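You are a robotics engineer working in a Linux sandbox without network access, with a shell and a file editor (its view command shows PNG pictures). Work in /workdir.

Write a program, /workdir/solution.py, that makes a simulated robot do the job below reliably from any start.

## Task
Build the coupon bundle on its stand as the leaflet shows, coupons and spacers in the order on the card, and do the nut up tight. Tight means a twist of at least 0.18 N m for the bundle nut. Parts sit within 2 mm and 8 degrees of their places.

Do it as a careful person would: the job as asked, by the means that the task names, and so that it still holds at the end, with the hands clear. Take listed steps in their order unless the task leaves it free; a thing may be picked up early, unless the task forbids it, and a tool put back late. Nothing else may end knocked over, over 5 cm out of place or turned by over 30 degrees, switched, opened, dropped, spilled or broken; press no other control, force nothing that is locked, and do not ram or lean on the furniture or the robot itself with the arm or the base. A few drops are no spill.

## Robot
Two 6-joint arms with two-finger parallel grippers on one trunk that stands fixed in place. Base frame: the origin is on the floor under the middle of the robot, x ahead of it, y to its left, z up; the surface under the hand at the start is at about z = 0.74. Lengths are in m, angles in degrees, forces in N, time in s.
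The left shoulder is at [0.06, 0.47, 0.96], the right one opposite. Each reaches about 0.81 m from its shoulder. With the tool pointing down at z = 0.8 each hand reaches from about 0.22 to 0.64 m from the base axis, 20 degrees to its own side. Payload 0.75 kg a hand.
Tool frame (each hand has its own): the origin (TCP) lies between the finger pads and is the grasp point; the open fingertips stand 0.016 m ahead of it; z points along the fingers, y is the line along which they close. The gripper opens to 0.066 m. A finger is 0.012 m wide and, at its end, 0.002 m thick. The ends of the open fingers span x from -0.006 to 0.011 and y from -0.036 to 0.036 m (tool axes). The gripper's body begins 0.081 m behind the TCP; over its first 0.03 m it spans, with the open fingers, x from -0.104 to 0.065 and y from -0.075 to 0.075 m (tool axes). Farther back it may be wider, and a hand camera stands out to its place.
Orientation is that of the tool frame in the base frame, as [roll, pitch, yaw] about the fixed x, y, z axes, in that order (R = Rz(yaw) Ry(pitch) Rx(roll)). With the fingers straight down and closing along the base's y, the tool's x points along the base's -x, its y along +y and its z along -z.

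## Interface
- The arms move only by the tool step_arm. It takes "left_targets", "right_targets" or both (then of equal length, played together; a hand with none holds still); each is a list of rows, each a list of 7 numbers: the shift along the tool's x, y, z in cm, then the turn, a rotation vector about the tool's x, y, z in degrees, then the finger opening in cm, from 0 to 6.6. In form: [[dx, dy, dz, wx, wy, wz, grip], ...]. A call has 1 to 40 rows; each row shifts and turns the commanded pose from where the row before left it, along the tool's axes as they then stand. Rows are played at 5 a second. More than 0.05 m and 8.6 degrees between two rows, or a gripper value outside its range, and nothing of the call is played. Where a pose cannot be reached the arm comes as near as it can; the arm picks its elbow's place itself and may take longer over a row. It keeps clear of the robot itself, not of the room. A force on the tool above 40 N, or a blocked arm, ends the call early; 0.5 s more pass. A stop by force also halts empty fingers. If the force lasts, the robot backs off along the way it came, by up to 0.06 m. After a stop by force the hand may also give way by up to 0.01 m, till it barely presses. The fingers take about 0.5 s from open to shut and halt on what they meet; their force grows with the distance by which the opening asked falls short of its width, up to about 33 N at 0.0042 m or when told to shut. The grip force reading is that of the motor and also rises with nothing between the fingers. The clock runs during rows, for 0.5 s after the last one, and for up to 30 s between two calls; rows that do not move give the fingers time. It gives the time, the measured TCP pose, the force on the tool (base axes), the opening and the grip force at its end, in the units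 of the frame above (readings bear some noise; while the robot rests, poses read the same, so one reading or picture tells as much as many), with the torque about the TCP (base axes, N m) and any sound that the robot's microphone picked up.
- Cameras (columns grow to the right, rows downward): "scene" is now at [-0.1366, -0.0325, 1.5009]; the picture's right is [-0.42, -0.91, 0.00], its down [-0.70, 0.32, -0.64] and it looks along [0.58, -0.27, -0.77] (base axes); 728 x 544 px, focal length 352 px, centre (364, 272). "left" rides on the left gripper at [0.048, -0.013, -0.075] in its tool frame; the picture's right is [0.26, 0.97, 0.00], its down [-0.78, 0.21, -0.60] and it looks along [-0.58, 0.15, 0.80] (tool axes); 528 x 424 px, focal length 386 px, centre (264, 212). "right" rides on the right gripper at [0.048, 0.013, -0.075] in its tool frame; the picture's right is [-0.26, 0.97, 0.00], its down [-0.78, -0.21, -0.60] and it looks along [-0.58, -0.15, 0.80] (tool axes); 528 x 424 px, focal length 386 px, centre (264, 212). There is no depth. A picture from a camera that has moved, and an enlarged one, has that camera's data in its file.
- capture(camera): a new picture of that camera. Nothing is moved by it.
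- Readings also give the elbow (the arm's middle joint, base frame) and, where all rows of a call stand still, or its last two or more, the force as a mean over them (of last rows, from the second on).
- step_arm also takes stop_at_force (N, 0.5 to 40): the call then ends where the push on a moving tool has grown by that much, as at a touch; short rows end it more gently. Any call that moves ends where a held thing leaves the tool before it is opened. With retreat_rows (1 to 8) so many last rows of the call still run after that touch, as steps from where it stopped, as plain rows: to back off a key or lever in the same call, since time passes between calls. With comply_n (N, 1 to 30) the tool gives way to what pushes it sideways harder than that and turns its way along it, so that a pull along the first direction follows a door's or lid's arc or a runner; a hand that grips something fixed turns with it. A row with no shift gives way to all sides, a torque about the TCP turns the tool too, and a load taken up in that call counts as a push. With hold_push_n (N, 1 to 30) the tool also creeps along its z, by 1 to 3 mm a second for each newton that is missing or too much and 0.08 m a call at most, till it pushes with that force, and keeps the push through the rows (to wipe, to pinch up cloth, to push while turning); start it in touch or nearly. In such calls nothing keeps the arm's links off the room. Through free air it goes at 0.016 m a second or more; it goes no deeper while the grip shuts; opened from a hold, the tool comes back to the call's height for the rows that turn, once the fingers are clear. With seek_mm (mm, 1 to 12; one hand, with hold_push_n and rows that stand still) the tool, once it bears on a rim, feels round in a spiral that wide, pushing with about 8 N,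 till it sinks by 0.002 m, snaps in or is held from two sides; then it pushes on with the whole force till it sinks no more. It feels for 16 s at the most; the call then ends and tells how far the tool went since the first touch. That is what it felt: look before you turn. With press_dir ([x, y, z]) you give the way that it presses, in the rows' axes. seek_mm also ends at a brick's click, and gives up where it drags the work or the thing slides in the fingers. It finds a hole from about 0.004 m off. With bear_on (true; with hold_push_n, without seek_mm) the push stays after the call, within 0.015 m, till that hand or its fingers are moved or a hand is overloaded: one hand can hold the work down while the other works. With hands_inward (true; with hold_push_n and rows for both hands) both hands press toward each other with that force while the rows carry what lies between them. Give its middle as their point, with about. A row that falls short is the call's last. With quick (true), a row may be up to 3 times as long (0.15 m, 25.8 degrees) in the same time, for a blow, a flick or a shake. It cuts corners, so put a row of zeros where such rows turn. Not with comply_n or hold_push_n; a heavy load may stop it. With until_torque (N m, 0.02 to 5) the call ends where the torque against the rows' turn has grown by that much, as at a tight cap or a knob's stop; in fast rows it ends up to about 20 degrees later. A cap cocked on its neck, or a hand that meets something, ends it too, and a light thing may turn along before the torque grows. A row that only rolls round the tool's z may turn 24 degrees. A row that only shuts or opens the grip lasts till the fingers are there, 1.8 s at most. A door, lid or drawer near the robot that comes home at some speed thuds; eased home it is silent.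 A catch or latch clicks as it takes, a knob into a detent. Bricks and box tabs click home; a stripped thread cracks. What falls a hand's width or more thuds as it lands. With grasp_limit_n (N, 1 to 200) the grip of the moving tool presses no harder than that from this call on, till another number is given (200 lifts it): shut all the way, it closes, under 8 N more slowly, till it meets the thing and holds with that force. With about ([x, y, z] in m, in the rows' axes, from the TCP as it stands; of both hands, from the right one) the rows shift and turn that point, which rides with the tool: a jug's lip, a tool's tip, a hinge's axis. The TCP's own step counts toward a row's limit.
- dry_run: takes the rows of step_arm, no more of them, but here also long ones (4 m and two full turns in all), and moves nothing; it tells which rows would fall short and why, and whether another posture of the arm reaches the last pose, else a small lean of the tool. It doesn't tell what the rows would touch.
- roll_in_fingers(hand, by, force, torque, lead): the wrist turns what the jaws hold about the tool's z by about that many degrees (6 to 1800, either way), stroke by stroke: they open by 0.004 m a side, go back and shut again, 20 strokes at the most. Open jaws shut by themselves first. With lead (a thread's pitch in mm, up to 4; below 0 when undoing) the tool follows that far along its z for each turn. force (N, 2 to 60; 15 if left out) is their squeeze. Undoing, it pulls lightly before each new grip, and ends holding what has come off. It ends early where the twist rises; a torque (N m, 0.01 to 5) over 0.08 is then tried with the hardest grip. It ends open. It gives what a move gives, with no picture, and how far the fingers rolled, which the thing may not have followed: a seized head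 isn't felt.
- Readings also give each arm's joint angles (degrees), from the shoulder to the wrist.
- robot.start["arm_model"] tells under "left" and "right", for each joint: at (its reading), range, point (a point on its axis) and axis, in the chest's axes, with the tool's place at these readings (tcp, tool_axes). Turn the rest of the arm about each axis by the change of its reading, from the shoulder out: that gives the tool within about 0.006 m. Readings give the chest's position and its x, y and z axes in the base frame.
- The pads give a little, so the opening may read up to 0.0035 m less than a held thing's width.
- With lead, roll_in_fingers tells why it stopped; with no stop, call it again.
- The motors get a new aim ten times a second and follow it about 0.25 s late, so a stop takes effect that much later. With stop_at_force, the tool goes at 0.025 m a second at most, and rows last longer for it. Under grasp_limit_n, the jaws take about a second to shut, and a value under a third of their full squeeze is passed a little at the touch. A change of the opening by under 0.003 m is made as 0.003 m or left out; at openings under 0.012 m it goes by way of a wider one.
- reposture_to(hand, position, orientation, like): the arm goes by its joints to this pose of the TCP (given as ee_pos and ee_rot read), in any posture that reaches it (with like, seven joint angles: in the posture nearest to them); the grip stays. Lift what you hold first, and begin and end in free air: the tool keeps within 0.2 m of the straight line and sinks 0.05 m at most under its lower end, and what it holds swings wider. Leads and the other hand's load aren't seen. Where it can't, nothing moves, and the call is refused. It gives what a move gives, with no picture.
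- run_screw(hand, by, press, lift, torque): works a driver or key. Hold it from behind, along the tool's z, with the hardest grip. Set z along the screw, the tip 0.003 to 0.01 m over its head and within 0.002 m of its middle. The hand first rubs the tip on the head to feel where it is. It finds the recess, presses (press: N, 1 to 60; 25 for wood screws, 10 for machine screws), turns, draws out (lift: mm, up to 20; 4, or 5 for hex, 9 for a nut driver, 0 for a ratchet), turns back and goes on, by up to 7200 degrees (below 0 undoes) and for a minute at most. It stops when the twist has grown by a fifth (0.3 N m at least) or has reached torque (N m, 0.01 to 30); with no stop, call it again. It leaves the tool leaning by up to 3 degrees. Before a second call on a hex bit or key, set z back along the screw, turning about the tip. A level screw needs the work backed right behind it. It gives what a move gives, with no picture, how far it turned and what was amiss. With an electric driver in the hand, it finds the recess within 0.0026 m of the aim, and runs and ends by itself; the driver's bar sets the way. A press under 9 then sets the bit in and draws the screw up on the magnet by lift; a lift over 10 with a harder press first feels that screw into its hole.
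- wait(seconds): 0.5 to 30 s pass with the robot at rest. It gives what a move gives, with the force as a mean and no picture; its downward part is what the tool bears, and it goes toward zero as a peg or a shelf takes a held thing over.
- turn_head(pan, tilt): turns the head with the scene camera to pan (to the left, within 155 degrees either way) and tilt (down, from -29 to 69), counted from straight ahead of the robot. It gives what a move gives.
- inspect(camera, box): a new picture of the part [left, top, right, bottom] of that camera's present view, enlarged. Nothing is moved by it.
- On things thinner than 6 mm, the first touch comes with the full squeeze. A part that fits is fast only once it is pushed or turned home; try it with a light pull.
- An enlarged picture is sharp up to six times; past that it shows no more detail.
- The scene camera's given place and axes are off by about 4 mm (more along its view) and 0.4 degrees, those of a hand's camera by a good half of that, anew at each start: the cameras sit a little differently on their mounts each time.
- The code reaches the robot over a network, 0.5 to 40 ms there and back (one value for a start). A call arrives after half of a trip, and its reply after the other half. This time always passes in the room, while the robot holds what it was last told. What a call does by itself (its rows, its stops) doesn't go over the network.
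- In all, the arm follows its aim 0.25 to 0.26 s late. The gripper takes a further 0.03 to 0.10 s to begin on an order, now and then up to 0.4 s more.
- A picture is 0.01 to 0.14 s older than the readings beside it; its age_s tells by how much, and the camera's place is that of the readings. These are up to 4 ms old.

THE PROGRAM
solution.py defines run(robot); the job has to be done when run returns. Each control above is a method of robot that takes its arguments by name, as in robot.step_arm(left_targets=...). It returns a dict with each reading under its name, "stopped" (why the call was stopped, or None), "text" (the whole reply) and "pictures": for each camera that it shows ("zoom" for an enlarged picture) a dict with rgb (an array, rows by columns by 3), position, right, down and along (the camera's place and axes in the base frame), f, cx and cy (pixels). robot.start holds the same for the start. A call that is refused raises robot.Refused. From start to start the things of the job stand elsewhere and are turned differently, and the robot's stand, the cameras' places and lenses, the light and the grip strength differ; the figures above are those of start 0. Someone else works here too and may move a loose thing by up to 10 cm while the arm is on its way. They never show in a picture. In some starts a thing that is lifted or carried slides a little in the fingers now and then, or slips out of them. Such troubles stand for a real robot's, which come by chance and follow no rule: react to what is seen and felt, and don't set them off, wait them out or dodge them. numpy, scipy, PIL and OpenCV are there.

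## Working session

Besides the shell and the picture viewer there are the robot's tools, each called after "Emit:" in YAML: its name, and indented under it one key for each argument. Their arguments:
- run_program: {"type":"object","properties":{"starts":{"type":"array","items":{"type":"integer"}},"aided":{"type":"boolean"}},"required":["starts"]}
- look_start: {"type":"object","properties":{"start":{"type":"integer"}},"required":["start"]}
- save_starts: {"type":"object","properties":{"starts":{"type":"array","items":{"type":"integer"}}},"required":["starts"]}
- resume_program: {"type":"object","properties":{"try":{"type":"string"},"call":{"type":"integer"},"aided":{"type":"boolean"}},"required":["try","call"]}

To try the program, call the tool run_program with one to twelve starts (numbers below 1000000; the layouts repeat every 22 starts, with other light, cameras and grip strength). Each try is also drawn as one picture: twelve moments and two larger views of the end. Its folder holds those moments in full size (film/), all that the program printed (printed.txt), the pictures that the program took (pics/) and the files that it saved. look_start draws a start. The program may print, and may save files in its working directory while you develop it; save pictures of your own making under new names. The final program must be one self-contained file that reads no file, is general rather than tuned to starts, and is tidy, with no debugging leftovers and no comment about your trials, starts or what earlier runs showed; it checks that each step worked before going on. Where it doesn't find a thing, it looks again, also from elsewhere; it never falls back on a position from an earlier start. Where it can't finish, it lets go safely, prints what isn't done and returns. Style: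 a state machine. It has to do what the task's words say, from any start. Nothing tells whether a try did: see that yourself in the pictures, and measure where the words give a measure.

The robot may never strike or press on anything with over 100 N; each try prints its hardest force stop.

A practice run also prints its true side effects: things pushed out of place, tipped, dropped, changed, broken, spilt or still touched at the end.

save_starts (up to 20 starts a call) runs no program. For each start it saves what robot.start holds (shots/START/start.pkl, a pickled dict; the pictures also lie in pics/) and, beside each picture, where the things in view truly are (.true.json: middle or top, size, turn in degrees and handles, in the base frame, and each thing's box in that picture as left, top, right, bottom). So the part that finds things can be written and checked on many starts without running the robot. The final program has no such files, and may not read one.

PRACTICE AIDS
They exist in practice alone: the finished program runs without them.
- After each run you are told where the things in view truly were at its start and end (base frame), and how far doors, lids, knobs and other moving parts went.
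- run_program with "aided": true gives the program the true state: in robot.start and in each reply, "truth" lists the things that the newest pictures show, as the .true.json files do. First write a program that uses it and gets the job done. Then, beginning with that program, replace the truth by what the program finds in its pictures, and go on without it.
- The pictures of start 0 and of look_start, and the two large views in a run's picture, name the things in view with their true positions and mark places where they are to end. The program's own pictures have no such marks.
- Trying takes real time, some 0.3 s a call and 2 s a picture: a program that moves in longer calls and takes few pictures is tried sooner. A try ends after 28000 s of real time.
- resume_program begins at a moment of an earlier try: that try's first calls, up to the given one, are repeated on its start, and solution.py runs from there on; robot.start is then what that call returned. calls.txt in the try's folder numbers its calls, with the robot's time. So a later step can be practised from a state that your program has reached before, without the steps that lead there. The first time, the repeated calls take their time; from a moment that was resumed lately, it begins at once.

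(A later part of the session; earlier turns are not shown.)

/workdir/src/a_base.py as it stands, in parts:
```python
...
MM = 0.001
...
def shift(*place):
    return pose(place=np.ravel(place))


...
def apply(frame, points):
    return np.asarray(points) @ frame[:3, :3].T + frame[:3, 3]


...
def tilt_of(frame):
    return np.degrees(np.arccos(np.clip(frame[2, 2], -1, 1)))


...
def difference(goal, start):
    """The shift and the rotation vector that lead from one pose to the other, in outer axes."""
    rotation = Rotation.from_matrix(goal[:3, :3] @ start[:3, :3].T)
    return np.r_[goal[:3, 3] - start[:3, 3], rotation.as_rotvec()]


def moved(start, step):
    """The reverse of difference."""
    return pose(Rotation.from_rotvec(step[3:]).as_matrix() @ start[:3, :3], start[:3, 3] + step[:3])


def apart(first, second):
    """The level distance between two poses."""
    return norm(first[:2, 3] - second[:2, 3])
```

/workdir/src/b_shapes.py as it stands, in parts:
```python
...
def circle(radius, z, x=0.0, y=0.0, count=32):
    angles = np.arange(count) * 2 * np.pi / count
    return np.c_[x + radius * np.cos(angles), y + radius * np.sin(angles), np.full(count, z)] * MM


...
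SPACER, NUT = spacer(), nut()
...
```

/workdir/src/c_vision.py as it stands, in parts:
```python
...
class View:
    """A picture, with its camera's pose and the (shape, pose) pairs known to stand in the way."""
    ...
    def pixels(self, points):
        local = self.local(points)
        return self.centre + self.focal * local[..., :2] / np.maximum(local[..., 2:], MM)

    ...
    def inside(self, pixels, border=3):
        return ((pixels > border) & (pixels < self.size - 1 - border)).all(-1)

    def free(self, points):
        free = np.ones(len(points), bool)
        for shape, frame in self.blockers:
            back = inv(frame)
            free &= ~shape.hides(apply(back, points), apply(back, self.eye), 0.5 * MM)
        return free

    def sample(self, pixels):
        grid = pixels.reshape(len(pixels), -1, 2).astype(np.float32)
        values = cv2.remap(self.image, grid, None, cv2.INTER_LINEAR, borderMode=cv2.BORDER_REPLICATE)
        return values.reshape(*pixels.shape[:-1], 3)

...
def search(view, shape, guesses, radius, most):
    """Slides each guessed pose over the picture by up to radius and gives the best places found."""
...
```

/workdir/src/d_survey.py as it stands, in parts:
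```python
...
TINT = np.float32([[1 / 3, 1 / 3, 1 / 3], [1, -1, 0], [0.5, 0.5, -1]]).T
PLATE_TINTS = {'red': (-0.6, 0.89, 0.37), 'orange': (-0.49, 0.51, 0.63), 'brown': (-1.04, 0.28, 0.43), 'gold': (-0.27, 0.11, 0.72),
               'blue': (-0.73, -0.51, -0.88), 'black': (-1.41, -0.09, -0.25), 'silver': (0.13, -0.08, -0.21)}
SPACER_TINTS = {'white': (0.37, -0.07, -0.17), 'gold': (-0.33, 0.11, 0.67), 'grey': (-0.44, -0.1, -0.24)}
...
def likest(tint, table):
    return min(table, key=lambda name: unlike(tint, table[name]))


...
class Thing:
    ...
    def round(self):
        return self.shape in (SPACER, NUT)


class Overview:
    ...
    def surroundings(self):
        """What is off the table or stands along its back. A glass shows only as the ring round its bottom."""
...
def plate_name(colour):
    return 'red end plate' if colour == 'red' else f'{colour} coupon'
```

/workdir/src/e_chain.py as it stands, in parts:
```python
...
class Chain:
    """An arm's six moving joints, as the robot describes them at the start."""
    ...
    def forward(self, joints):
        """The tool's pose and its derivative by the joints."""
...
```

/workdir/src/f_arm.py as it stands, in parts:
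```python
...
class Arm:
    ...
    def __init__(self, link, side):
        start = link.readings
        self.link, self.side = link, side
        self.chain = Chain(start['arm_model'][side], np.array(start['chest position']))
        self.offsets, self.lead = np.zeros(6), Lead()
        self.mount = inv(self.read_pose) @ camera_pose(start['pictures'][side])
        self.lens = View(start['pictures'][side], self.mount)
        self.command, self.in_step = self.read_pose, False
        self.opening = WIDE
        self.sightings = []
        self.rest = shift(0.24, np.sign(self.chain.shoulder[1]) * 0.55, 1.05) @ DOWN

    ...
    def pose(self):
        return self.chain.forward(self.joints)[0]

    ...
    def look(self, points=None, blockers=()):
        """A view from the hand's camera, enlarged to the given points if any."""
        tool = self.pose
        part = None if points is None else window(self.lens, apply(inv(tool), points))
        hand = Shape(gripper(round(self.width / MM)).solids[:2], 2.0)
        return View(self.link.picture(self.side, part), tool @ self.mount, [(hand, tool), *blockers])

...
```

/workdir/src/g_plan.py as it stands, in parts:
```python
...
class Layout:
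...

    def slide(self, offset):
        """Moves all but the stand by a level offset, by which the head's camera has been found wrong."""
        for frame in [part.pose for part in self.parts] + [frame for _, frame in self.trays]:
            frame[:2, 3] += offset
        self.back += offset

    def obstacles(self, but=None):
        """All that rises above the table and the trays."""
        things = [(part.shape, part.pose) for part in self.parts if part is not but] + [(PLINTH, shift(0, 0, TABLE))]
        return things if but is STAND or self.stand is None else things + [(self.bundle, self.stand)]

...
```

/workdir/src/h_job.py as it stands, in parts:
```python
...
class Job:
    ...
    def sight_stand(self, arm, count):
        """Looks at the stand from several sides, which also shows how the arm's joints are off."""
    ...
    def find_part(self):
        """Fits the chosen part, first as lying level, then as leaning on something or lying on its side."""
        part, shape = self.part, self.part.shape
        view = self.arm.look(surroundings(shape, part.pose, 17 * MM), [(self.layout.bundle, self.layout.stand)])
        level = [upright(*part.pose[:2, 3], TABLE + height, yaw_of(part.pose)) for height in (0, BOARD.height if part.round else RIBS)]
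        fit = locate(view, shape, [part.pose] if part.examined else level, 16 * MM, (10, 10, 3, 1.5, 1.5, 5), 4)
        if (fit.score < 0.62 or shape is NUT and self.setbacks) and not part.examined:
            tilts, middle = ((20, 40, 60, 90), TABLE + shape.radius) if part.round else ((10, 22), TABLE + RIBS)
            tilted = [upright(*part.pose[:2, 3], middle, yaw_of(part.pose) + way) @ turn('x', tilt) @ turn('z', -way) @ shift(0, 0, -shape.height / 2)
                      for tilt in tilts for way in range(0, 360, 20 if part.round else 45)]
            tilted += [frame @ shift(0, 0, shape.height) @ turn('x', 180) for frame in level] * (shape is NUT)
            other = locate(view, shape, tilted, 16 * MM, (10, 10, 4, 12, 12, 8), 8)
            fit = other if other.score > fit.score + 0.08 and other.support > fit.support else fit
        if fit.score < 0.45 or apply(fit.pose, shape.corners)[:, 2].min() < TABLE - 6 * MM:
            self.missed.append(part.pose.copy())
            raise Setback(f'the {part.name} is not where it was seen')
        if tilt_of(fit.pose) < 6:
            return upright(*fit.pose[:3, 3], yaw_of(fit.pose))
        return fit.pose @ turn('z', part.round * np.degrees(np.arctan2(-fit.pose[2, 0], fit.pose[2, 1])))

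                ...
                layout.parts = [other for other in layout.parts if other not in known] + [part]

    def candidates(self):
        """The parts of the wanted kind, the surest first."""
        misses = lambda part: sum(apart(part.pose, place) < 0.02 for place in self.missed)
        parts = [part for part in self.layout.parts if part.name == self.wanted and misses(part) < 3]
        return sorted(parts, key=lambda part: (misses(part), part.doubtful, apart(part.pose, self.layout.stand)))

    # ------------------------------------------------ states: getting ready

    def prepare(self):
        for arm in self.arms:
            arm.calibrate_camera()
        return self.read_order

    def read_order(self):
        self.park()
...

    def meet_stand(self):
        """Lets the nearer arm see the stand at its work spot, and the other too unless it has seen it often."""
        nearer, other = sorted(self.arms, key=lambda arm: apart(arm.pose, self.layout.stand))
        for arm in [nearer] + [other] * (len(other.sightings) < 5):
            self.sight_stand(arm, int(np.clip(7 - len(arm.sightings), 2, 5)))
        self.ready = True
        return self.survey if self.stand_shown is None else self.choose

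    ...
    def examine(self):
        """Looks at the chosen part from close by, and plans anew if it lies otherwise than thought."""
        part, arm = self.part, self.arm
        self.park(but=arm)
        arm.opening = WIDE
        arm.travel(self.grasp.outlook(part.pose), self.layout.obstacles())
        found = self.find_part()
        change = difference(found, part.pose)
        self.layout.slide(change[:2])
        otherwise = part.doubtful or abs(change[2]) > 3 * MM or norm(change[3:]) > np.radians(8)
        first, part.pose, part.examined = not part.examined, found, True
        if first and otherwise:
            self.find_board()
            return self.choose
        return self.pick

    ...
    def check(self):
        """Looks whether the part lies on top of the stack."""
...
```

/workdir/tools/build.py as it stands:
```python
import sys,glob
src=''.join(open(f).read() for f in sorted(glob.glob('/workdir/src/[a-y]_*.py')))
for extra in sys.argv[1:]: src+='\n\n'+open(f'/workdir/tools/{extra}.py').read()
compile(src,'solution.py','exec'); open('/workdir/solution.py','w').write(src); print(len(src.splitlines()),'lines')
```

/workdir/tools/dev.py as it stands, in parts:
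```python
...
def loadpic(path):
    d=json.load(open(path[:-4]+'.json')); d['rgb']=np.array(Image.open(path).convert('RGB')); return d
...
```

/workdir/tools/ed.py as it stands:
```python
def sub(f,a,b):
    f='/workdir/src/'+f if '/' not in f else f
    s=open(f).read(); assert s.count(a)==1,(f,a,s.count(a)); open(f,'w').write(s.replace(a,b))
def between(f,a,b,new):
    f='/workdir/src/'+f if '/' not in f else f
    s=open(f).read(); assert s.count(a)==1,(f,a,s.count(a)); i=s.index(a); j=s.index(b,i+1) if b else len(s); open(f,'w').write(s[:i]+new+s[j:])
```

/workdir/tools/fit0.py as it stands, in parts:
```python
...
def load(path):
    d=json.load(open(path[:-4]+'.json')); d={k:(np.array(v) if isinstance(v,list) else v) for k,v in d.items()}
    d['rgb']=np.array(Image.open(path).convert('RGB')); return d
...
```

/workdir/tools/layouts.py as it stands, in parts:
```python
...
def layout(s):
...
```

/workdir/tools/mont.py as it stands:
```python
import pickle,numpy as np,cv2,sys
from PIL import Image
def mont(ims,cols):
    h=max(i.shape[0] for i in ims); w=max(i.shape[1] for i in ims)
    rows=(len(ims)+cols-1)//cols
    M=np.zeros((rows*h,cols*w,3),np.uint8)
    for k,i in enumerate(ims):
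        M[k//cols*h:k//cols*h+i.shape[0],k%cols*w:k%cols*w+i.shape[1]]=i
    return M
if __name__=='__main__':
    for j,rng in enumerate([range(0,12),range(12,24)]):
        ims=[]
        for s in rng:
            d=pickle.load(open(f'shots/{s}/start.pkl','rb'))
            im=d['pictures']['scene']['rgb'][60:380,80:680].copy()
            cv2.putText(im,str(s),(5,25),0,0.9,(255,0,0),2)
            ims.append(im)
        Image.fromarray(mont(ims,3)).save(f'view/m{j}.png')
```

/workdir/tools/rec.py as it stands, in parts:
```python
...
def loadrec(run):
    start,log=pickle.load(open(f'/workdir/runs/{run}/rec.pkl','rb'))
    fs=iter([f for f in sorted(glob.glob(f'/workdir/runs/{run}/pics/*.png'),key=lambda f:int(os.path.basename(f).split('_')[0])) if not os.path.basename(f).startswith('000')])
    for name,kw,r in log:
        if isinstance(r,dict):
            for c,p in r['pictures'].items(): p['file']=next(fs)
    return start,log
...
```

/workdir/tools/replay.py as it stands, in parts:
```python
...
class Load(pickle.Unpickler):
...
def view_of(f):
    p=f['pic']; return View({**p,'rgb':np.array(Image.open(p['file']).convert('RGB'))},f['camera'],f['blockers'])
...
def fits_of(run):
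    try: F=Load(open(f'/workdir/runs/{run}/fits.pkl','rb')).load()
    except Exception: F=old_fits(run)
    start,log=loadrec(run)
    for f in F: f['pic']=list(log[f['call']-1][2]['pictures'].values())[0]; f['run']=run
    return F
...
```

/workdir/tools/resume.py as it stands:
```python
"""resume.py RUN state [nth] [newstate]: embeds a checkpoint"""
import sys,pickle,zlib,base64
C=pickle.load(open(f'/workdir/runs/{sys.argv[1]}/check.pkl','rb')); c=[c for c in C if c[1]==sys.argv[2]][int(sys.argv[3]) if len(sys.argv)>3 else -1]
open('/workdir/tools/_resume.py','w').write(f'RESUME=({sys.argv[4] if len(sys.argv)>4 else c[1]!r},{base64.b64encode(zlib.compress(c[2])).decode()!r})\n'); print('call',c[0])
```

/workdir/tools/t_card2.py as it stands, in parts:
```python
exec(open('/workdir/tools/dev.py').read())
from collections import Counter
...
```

```bash
cd /workdir; cat > tools/t_tint.py <<'EOF'
exec(open('/workdir/tools/replay.py').read().split("if __name__=='__main__' and sys.argv[0].endswith('replay")[0])
import re
R=[]
for d in sorted(glob.glob('/workdir/runs/02[689]*')):
    run=d.split('/')[-1]
    names={}; cur=None
    for l in open(d+'/notes.txt'):
        m=re.search(r'examine (.*) (left|right) \[',l)
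        if m: cur=(m.group(1),m.group(2))
        m=re.search(r'#(\d+) +fit find_part',l)
        if m: names[int(m.group(1))]=cur
    F=fits_of(run); G={}; G2={}
    for s in('left','right'):
        G[s]=np.median(View(loadpic(f'{d}/pics/000_{s}.png')).image.reshape(-1,3)@TINT,axis=0)
    best={}
    for f in F:
        if f['by'].startswith('find_part') and f['score']>0.55 and f['score']>best.get(f['call'],{'score':0})['score']: best[f['call']]=f
    for c,f in best.items():
        name,side=names[c]; sh=f['shape']
        if sh is NUT: continue
        v=view_of(f); pts=apply(f['pose'],circle(5.8 if sh is SPACER else 9,sh.height/MM))
        px=v.pixels(pts); ok=v.inside(px)&v.free(pts)
        R.append((run,c,name,side,np.median(v.sample(px[ok]),axis=0)@TINT-G[side],G[side]))
pickle.dump(R,open('/workdir/view/tints.pkl','wb'))
for n in sorted({r[2] for r in R}):
    A=np.array([r[4] for r in R if r[2]==n]); t={**{plate_name(k):v for k,v in PLATE_TINTS.items()},**{k+' spacer':v for k,v in SPACER_TINTS.items()}}[n]
    print(n,len(A),t,np.median(A,0).round(2),A.min(0).round(2),A.max(0).round(2))
bad=[(r[0],r[1],r[2],r[4].round(2)) for r in R if likest(r[4],SPACER_TINTS if 'spacer' in r[2] else PLATE_TINTS)!=r[2].split()[0]]
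print(len(bad),len(R)); [print(b) for b in bad[:30]]
EOF
python3 tools/t_tint.py
```

```text
black coupon 27 (-1.41, -0.09, -0.25) [-1.25 -0.07 -0.19] [-1.39 -0.09 -0.24] [-0.27 -0.03 -0.09]
blue coupon 27 (-0.73, -0.51, -0.88) [-0.66 -0.47 -0.82] [-0.85 -0.5  -0.85] [-0.46 -0.4  -0.72]
brown coupon 27 (-1.04, 0.28, 0.43) [-0.91  0.28  0.45] [-1.08  0.23  0.29] [-0.42  0.31  0.53]
gold coupon 26 (-0.27, 0.11, 0.72) [-0.23  0.12  0.76] [-0.39  0.09  0.71] [0.01 0.15 0.84]
gold spacer 54 (-0.33, 0.11, 0.67) [-0.37  0.13  0.75] [-0.58  0.08  0.59] [0.15 0.16 0.86]
grey spacer 67 (-0.44, -0.1, -0.24) [-0.51 -0.09 -0.2 ] [-0.84 -0.13 -0.3 ] [ 0.12 -0.    0.  ]
orange coupon 27 (-0.49, 0.51, 0.63) [-0.44  0.53  0.69] [-0.66  0.48  0.62] [-0.22  0.56  0.75]
red end plate 51 (-0.6, 0.89, 0.37) [-0.61  0.86  0.39] [-0.81  0.69  0.25] [-0.43  0.99  0.51]
silver coupon 29 (0.13, -0.08, -0.21) [ 0.2  -0.07 -0.17] [ 0.04 -0.08 -0.21] [ 0.46 -0.03 -0.07]
white spacer 90 (0.37, -0.07, -0.17) [ 0.26 -0.06 -0.15] [-0.9  -0.07 -0.18] [ 0.62 -0.01 -0.02]
7 425
('026_start45', 305, 'grey spacer', array([ 0.1 , -0.11, -0.25], dtype=float32))
('026_start48', 341, 'grey spacer', array([ 0.12, -0.1 , -0.24], dtype=float32))
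('026_start53', 412, 'white spacer', array([-0.86, -0.07, -0.15], dtype=float32))
('026_start53', 522, 'white spacer', array([-0.9 , -0.07, -0.15], dtype=float32))
('026_start53', 692, 'white spacer', array([-0.85, -0.07, -0.14], dtype=float32))
('028_start45', 310, 'grey spacer', array([ 0.07, -0.11, -0.26], dtype=float32))
('028_start50', 295, 'black coupon', array([-0.27, -0.05, -0.11], dtype=float32))
```

```bash
cd /workdir; ls runs/029_start66; grep "find_stand<align" runs/029_start66/notes.txt | cut -c1-100 | head -20; grep "find_stand<align" runs/026_start48/notes.txt | cut -c1-100 | head -8; cat tools/t_take.py | head -14
```

```text
calls.txt
check.pkl
film
film.png
fits.pkl
notes.txt
pics
printed.txt
rec.pkl
solution.py
 208.1 #127    fit find_stand<align bundle 0.77 331 [0.1 0.3 0.2 0.1 0.1 0.2]
 244.7 #148    fit find_stand<align bundle 0.2 254 [-2.4  5.6 -1.7 -0.1  0.2 -6.1]
 244.7 #149    fit find_stand<align bundle 0.7 174 [-12.5   6.2  -1.   -0.2   0.1   1.1]
 282.0 #171    fit find_stand<align bundle 0.31 369 [ 9.  -6.3 -0.8  0.  -0.3  0.4]
 282.0 #172    fit find_stand<align bundle 0.75 349 [11.7 -6.2  1.1 -0.  -0.  -1.1]
 318.9 #194    fit find_stand<align bundle 0.2 241 [-2.5  7.9 -3.2 -0.1  0.5  1.3]
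 318.9 #195    fit find_stand<align bundle 0.72 171 [-12.    5.6  -1.   -0.2   0.1   1. ]
 359.2 #219    fit find_stand<align bundle 0.78 277 [10.2 -6.5  1.6 -0.1  0.8 -1.1]
 418.7 #260    fit find_stand<align bundle 0.2 263 [-6.3  5.   3.5 -0.4 -0.5 -1.4]
 418.7 #261    fit find_stand<align bundle 0.46 187 [-8.6  4.  -3.5 -1.3  0.8  1.4]
 459.0 #283    fit find_stand<align bundle 0.38 398 [ 8.4 -5.9  0.6  0.6  0.  -1.6]
 459.0 #284    fit find_stand<align bundle 0.71 395 [10.8 -6.2  1.6 -0.1  0.9 -0.9]
 505.1 #312    fit find_stand<align bundle 0.22 239 [-6.1  5.2  0.5 -0.1 -1.3  4.5]
 505.1 #313    fit find_stand<align bundle 0.69 202 [-11.9   5.3  -1.2  -0.2  -0.    1. ]
 537.8 #333    fit find_stand<align bundle 0.72 254 [-0.7 -0.2 -0.  -0.1  0.2  0. ]
 572.8 #355    fit find_stand<align bundle 0.7 251 [-0.2 -0.3  0.6 -0.2  0.1  0.1]
 605.6 #377    fit find_stand<align bundle 0.66 291 [-0.5  0.1  0.4 -0.2  0.1  0.3]
 640.0 #398    fit find_stand<align bundle 0.66 254 [-0.1 -0.4  0.2 -0.2 -0.   0.2]
 707.8 #436    fit find_stand<align bundle 0.51 497 [11.5 -5.8 -1.8 -0.   0.5 -0.8]
 716.4 #443    fit find_stand<align bundle 0.65 361 [-0.8  0.   2.9  0.  -0.2 -0.1]
 124.2 #78    fit find_stand<align bundle 0.69 298 [ 0.1 -0.3  0.6 -0.2  0.1 -0.2]
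 134.6 #88    fit find_stand<align bundle 0.71 294 [-0.1 -0.2 -0.1 -0.2  0.1 -0. ]
 165.9 #109    fit find_stand<align bundle 0.78 344 [-0.2 -0.7 -0.6 -0.3  0.2 -0.1]
 196.0 #129    fit find_stand<align bundle 0.76 374 [-0.  -0.1 -1.  -0.3  0.3  0. ]
 255.7 #169    fit find_stand<align bundle 0.72 330 [-0.2 -0.7 -0.6 -0.3  0.1 -0.2]
 288.8 #191    fit find_stand<align bundle 0.63 429 [ 0.1  0.1 -0.7 -0.2 -0.  -0.1]
 326.6 #214    fit find_stand<align bundle 0.71 323 [ 0.6 -1.1 -1.3 -0.3 -0.3 -0.1]
 362.0 #236    fit find_stand<align bundle 0.68 352 [-0.4  0.3  0.8 -0.2  0.2 -0. ]
"""t_take.py RUN nth : plans at a checkpoint of choose"""
exec(open('/workdir/tools/replay.py').read().split("if __name__=='__main__' and sys.argv[0].endswith('replay")[0])
def job_at(run,call,name):
    start,log=pickle.load(open(f'/workdir/runs/{run}/rec.pkl','rb'))
    c,n,blob=[c for c in pickle.load(open(f'/workdir/runs/{run}/check.pkl','rb')) if c[1]==name and c[0]>=call][0]
    j=Job.__new__(Job); j.__dict__.update(Load(io.BytesIO(blob)).load()); return j
def tell(j,p):
    t=time.time(); g,sure=j.planner.taking(p)
    if not g: print(p.name,p.pose[:3,3],'NONE',round(time.time()-t,1)); return
    tool=g.tool(p.pose); print(p.name,p.pose[:3,3],'tilt',round(tilt_of(p.pose)),g.arm.side,sure,'lean',round(np.degrees(np.arctan2(g.grip[1,2],-g.grip[2,2]))),'tool tilt',round(180-tilt_of(tool)),'cost',round(g.cost,1),*(() if g.goal is None else ('goal',g.goal[:3,3],round(tilt_of(g.goal)),'tool',round(180-tilt_of(g.goal@g.grip)))),round(time.time()-t,1),'s')
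if sys.argv[0].endswith('t_take.py'):
    j=job_at(sys.argv[1],int(sys.argv[2]),'look_around')
    for p in j.candidates():
        if p.round and tilt_of(p.pose)>6: p.pose=p.pose@turn('z',np.degrees(np.arctan2(-p.pose[2,0],p.pose[2,1])))
```

```bash
cd /workdir; cat > tools/t_cal.py <<'EOF'
exec(open('/workdir/tools/replay.py').read().split("if __name__=='__main__' and sys.argv[0].endswith('replay")[0])
def jobs(run):
    for c,n,blob in pickle.load(open(f'/workdir/runs/{run}/check.pkl','rb')):
        yield c,n,(lambda blob=blob:Load(io.BytesIO(blob)).load())
D=[]
for d in sorted(glob.glob('/workdir/runs/02[689]*')):
    run=d.split('/')[-1]; start,log=loadrec(run); shown={}; parts=None; J=None; prev=None
    for c,n,get in jobs(run):
        if prev=='survey' and n!='recover':
            j=get(); shown[len(j['places'])-1]=j['stand_shown'].copy()
            parts=[p.pose[:2,3]-j['bias'] for p in j['layout'].parts]
        prev=n
        if n=='examine': J=get(); break
    if J is None: continue
    obs=[]; seen=set()
    for f in fits_of(run):
        if f['by'].startswith('find_part') and f['score']>0.6 and f['call'] not in seen and tilt_of(f['pose'])<6:
            seen.add(f['call']); r=log[f['call']-2][2]
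            if 'left_ee_pos' not in r: continue
            k=0 if 'left' in str(log[f['call']-1][1]['camera']) else 1; a=J['arms'][k]; a.link.readings=r
            obs.append((k,a.joints-a.offsets,inv(a.pose)@f['pose']))
    for a in J['arms']: a.link.readings=None
    D.append(dict(run=run,chains=[a.chain.__dict__ for a in J['arms']],sightings=[a.sightings for a in J['arms']],offsets=[a.offsets for a in J['arms']],places=J['places'],shown=shown,parts=parts,obs=obs))
pickle.dump(D,open('/workdir/view/cal.pkl','wb'))
EOF
python3 tools/t_cal.py; cat > tools/t_cal2.py <<'EOF'
exec(open('/workdir/tools/dev.py').read())
D=pickle.load(open('/workdir/view/cal.pkl','rb'))
def chain(d): c=Chain.__new__(Chain); c.__dict__.update(d); return c
def cal(d,waist,head,rel,place_doubt=0.015):
    ch=[chain(c) for c in d['chains']]; places=d['places']
    def poses(v): return [moved(p,np.array([x,y,0,0,0,yaw])) for p,(x,y,yaw) in zip(places,v[14:].reshape(-1,3))]
    def mis(v):
        st,mid=poses(v),shift(0,0,.06)
        e=[difference(c.forward(q+o)[0]@seen@mid,st[p]@mid) for c,S,o in zip(ch,d['sightings'],v[:12].reshape(2,6)) for q,seen,p in S]
        doubts=np.r_[np.tile(np.radians([waist,.5,1,2,3,3]),2),head,head,np.tile([place_doubt,place_doubt,.1],len(places))]
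        h=[(st[k][:2,3]-s-v[12:14])/rel for k,s in d['shown'].items()]
        return np.r_[np.ravel(e/np.repeat([.7*MM,np.radians(.35)],3)),v/doubts,np.ravel(h)]
    v=np.r_[d['offsets'][0],d['offsets'][1],np.zeros(2+3*len(places))]
    for loss in('soft_l1','cauchy'): v=least_squares(mis,v,loss=loss,f_scale=2.5,x_scale=.01).x
    k=max(d['shown']); bias=poses(v)[k][:2,3]-d['shown'][k]
    E=[]
    for a,q,seen in d['obs']:
        p=(ch[a].forward(q+v[6*a:6*a+6])[0]@seen)[:2,3]-bias; e=min(norm(p-h) for h in d['parts'])
        if e<0.024: E.append(e*1000)
    return max(E or [0]),np.degrees(v[[0,6]]),bias*1000
S=[(.6,1,1),(1.2,1,1),(1.2,.007,.002),(1.2,.005,.002),(1.2,.005,.001),(2,.005,.0015)]; T=[]
for d in D:
    R=[cal(d,*s) for s in S]; T.append([r[0] for r in R]); print(d['run'],np.round(T[-1]),list(d['shown']),R[3][1].round(1),R[3][2].round(1),flush=True)
print(np.mean(T,0),np.max(T,0))
EOF
python3 tools/t_cal2.py
```

```text
Traceback (most recent call last):
  File "/workdir/tools/t_cal.py", line 10, in <module>
    j=get(); shown[len(j['places'])-1]=j['stand_shown'].copy()
                                       ^^^^^^^^^^^^^^^^^^^^^
AttributeError: 'NoneType' object has no attribute 'copy'
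Traceback (most recent call last):
  File "/workdir/tools/t_cal2.py", line 2, in <module>
    D=pickle.load(open('/workdir/view/cal.pkl','rb'))
                  ~~~~^^^^^^^^^^^^^^^^^^^^^^^^^^^^^^
FileNotFoundError: [Errno 2] No such file or directory: '/workdir/view/cal.pkl'
```

```bash
cd /workdir; sed -i "s/n!='recover'/n not in('recover','give_up')/" tools/t_cal.py; python3 tools/t_cal.py; python3 tools/t_cal2.py
```

```text
026_start45 [10. 11. 10.  9.  7.  9.] [0, 3] [-0.7 -2.7] [ 3.9 -1.7]
026_start46 [7. 7. 7. 7. 7. 7.] [0, 1] [-0.7 -0.3] [2.7 2. ]
026_start47 [2. 2. 2. 2. 2. 2.] [0, 1] [0.2 0.8] [-4.2  3.6]
026_start48 [13. 13. 13. 13. 14. 14.] [0, 1] [0.  0.9] [-0.7 10.3]
026_start49 [6. 6. 6. 7. 6. 6.] [0, 1] [ 0.9 -0.2] [3.4 1.6]
026_start52 [12. 12. 12. 12. 13. 13.] [0, 1] [-0.2  1. ] [ 2.8 -0.7]
026_start53 [1. 1. 1. 1. 2. 1.] [0, 1] [ 1.1 -0.2] [1.8 5.2]
028_start45 [10. 10.  9.  9.  7.  8.] [0, 3] [-0.6 -2.6] [ 3.2 -1.5]
028_start47 [2. 2. 2. 2. 2. 2.] [0, 1] [0.2 0.7] [-3.8  3.5]
028_start50 [3. 3. 3. 3. 3. 3.] [0, 1] [-0.3  0.7] [11.   2.4]
028_start53 [2. 1. 2. 2. 2. 2.] [0, 1] [ 1.1 -0.2] [1.9 4.9]
028_start54 [6. 6. 6. 6. 6. 6.] [0, 1] [0.2 1.6] [-4.3 -3. ]
028_start55 [4. 5. 5. 5. 5. 5.] [0, 1] [-0.4 -0.2] [0.7 7. ]
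028_start56 [10. 11. 10. 10.  8.  9.] [0, 1] [-0.5 -1.3] [ 4.1 -7.6]
028_start61 [4. 4. 4. 4. 4. 4.] [0, 2] [-0.3  0.3] [2.5 4.8]
029_start51 [5. 5. 5. 5. 5. 5.] [0, 1] [-0.3 -0. ] [-0.5 -1.5]
029_start55 [6. 6. 6. 6. 6. 6.] [0, 1] [-0.4 -0.3] [1.  6.9]
029_start57 [3. 3. 3. 3. 3. 3.] [0, 1] [ 0.6 -0. ] [-2.   1.2]
029_start58 [4. 4. 4. 4. 4. 4.] [0, 2] [0.8 0.1] [ 0.4 -0.1]
029_start59 [3. 3. 3. 3. 3. 3.] [0, 2] [-0.1 -1.2] [6.8 1.5]
029_start60 [14. 13. 14. 14. 14. 14.] [0, 1] [0.4 0.5] [-9. -0.]
029_start62 [3. 3. 3. 3. 3. 3.] [0, 1] [-0.7  0.4] [-3.8  5.7]
029_start63 [8. 8. 9. 9. 9. 9.] [0, 2] [ 0.5 -0.4] [-6.1 -7.4]
029_start64 [5. 5. 5. 5. 5. 5.] [0, 2] [ 0.3 -2. ] [-9.3  0.3]
029_start65 [10. 10. 10. 11. 11. 11.] [0, 2] [-0.8 -1.5] [-4.5 -7.4]
029_start66 [20. 16.  5.  5.  5.  5.] [0, 1, 4] [ 0.2 -2. ] [-1.8 -0.9]
[6.681 6.629 6.1   6.098 5.95  6.088] [20.296 15.994 13.526 13.623 13.664 13.591]
```

```bash
cd /workdir; python3 - <<'EOF'
exec(open('tools/ed.py').read())
between('src/g_plan.py','    def slide(self, offset):','    def obstacles','''    def slide(self, offset, around=None):
        """Moves all but the stand by a level offset, by which the head's camera has been found wrong, or only what is around a place."""
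        for place in [part.pose[:2, 3] for part in self.parts] + [frame[:2, 3] for _, frame in self.trays] + list(self.back):
            place += offset * (1 if around is None else np.clip((0.3 - norm(place - around)) / 0.18, 0, 1))

''')
sub('src/h_job.py',"self.layout.slide(change[:2])","self.layout.slide(change[:2], found[:2, 3])")
between('src/h_job.py','    def meet_stand(self):','        self.ready = True','''    def meet_stand(self):
        """Lets both arms see the stand at its work spot, the nearer one first."""
        for arm in sorted(self.arms, key=lambda arm: apart(arm.pose, self.layout.stand)):
            self.sight_stand(arm, int(np.clip(7 - len(arm.sightings), 2, 5)))
''')
sub('src/h_job.py','''        part, shape = self.part, self.part.shape
        view = self.arm.look(surroundings(shape, part.pose, 17 * MM), [(self.layout.bundle, self.layout.stand)])''','''        part, shape, radius = self.part, self.part.shape, (16 + 6 * self.misses(self.part)) * MM
        view = self.arm.look(surroundings(shape, part.pose, radius + MM), [(self.layout.bundle, self.layout.stand)])''')
sub('src/h_job.py',"else level, 16 * MM, (10","else level, radius, (10")
sub('src/h_job.py',"tilted, 16 * MM, (10","tilted, radius, (10")
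between('src/h_job.py','    def candidates(self):','    # ------------------------------------------------ states: getting ready','''    def misses(self, part):
        return sum(apart(part.pose, place) < 0.02 for place in self.missed)

    def candidates(self):
        """The parts of the wanted kind, the surest first."""
        parts = [part for part in self.layout.parts if part.name == self.wanted and self.misses(part) < 3]
        return sorted(parts, key=lambda part: (self.misses(part), part.doubtful, apart(part.pose, self.layout.stand)))

''')
EOF
sed -n '/def sight_stand/,/def find_part/p' src/h_job.py | head -20; python3 tools/resume.py 029_start55 start_nut 0; python3 tools/build.py record _resume
```

```text
    def sight_stand(self, arm, count):
        """Looks at the stand from several sides, which also shows how the arm's joints are off."""
        layout, seen = self.layout, 0
        ways = ((0, 10), (65, 10), (110, 0), (-65, 10), (0, 30), (-110, 0), (30, 22), (-30, 22), (0, 20), (20, 36), (-20, 36))
        for _ in self.viewpoints(arm, layout.stand[:3, 3] + 0.06 * UP, 0.11, ways):
            doubt = 28 if not arm.sightings else 16 if seen < 2 else 10
            fit = self.find_stand(arm.look(surroundings(STAND, layout.stand, doubt * MM)), layout.bundle, doubt)
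            if fit.score > SEEN:
                arm.sightings.append((arm.joints - arm.offsets, inv(arm.pose) @ fit.pose, len(self.places) - 1))
                layout.stand = calibrate_joints(self.arms, self.places)
                seen += 1
            if seen == count:
                break
        if seen < 2:
            raise Setback('the stand is not where it was seen')
        self.correct_bias()

    def find_part(self):
call 435
1897 lines
```

```bash
cd /workdir; python3 - <<'EOF'
exec(open('tools/ed.py').read())
sub('src/h_job.py',"doubt = 28 if not arm.sightings else 16 if seen < 2 else 10","doubt = (28, 16, 10)[min(seen, 2)]")
EOF
python3 tools/build.py record
```

```text
1894 lines
```

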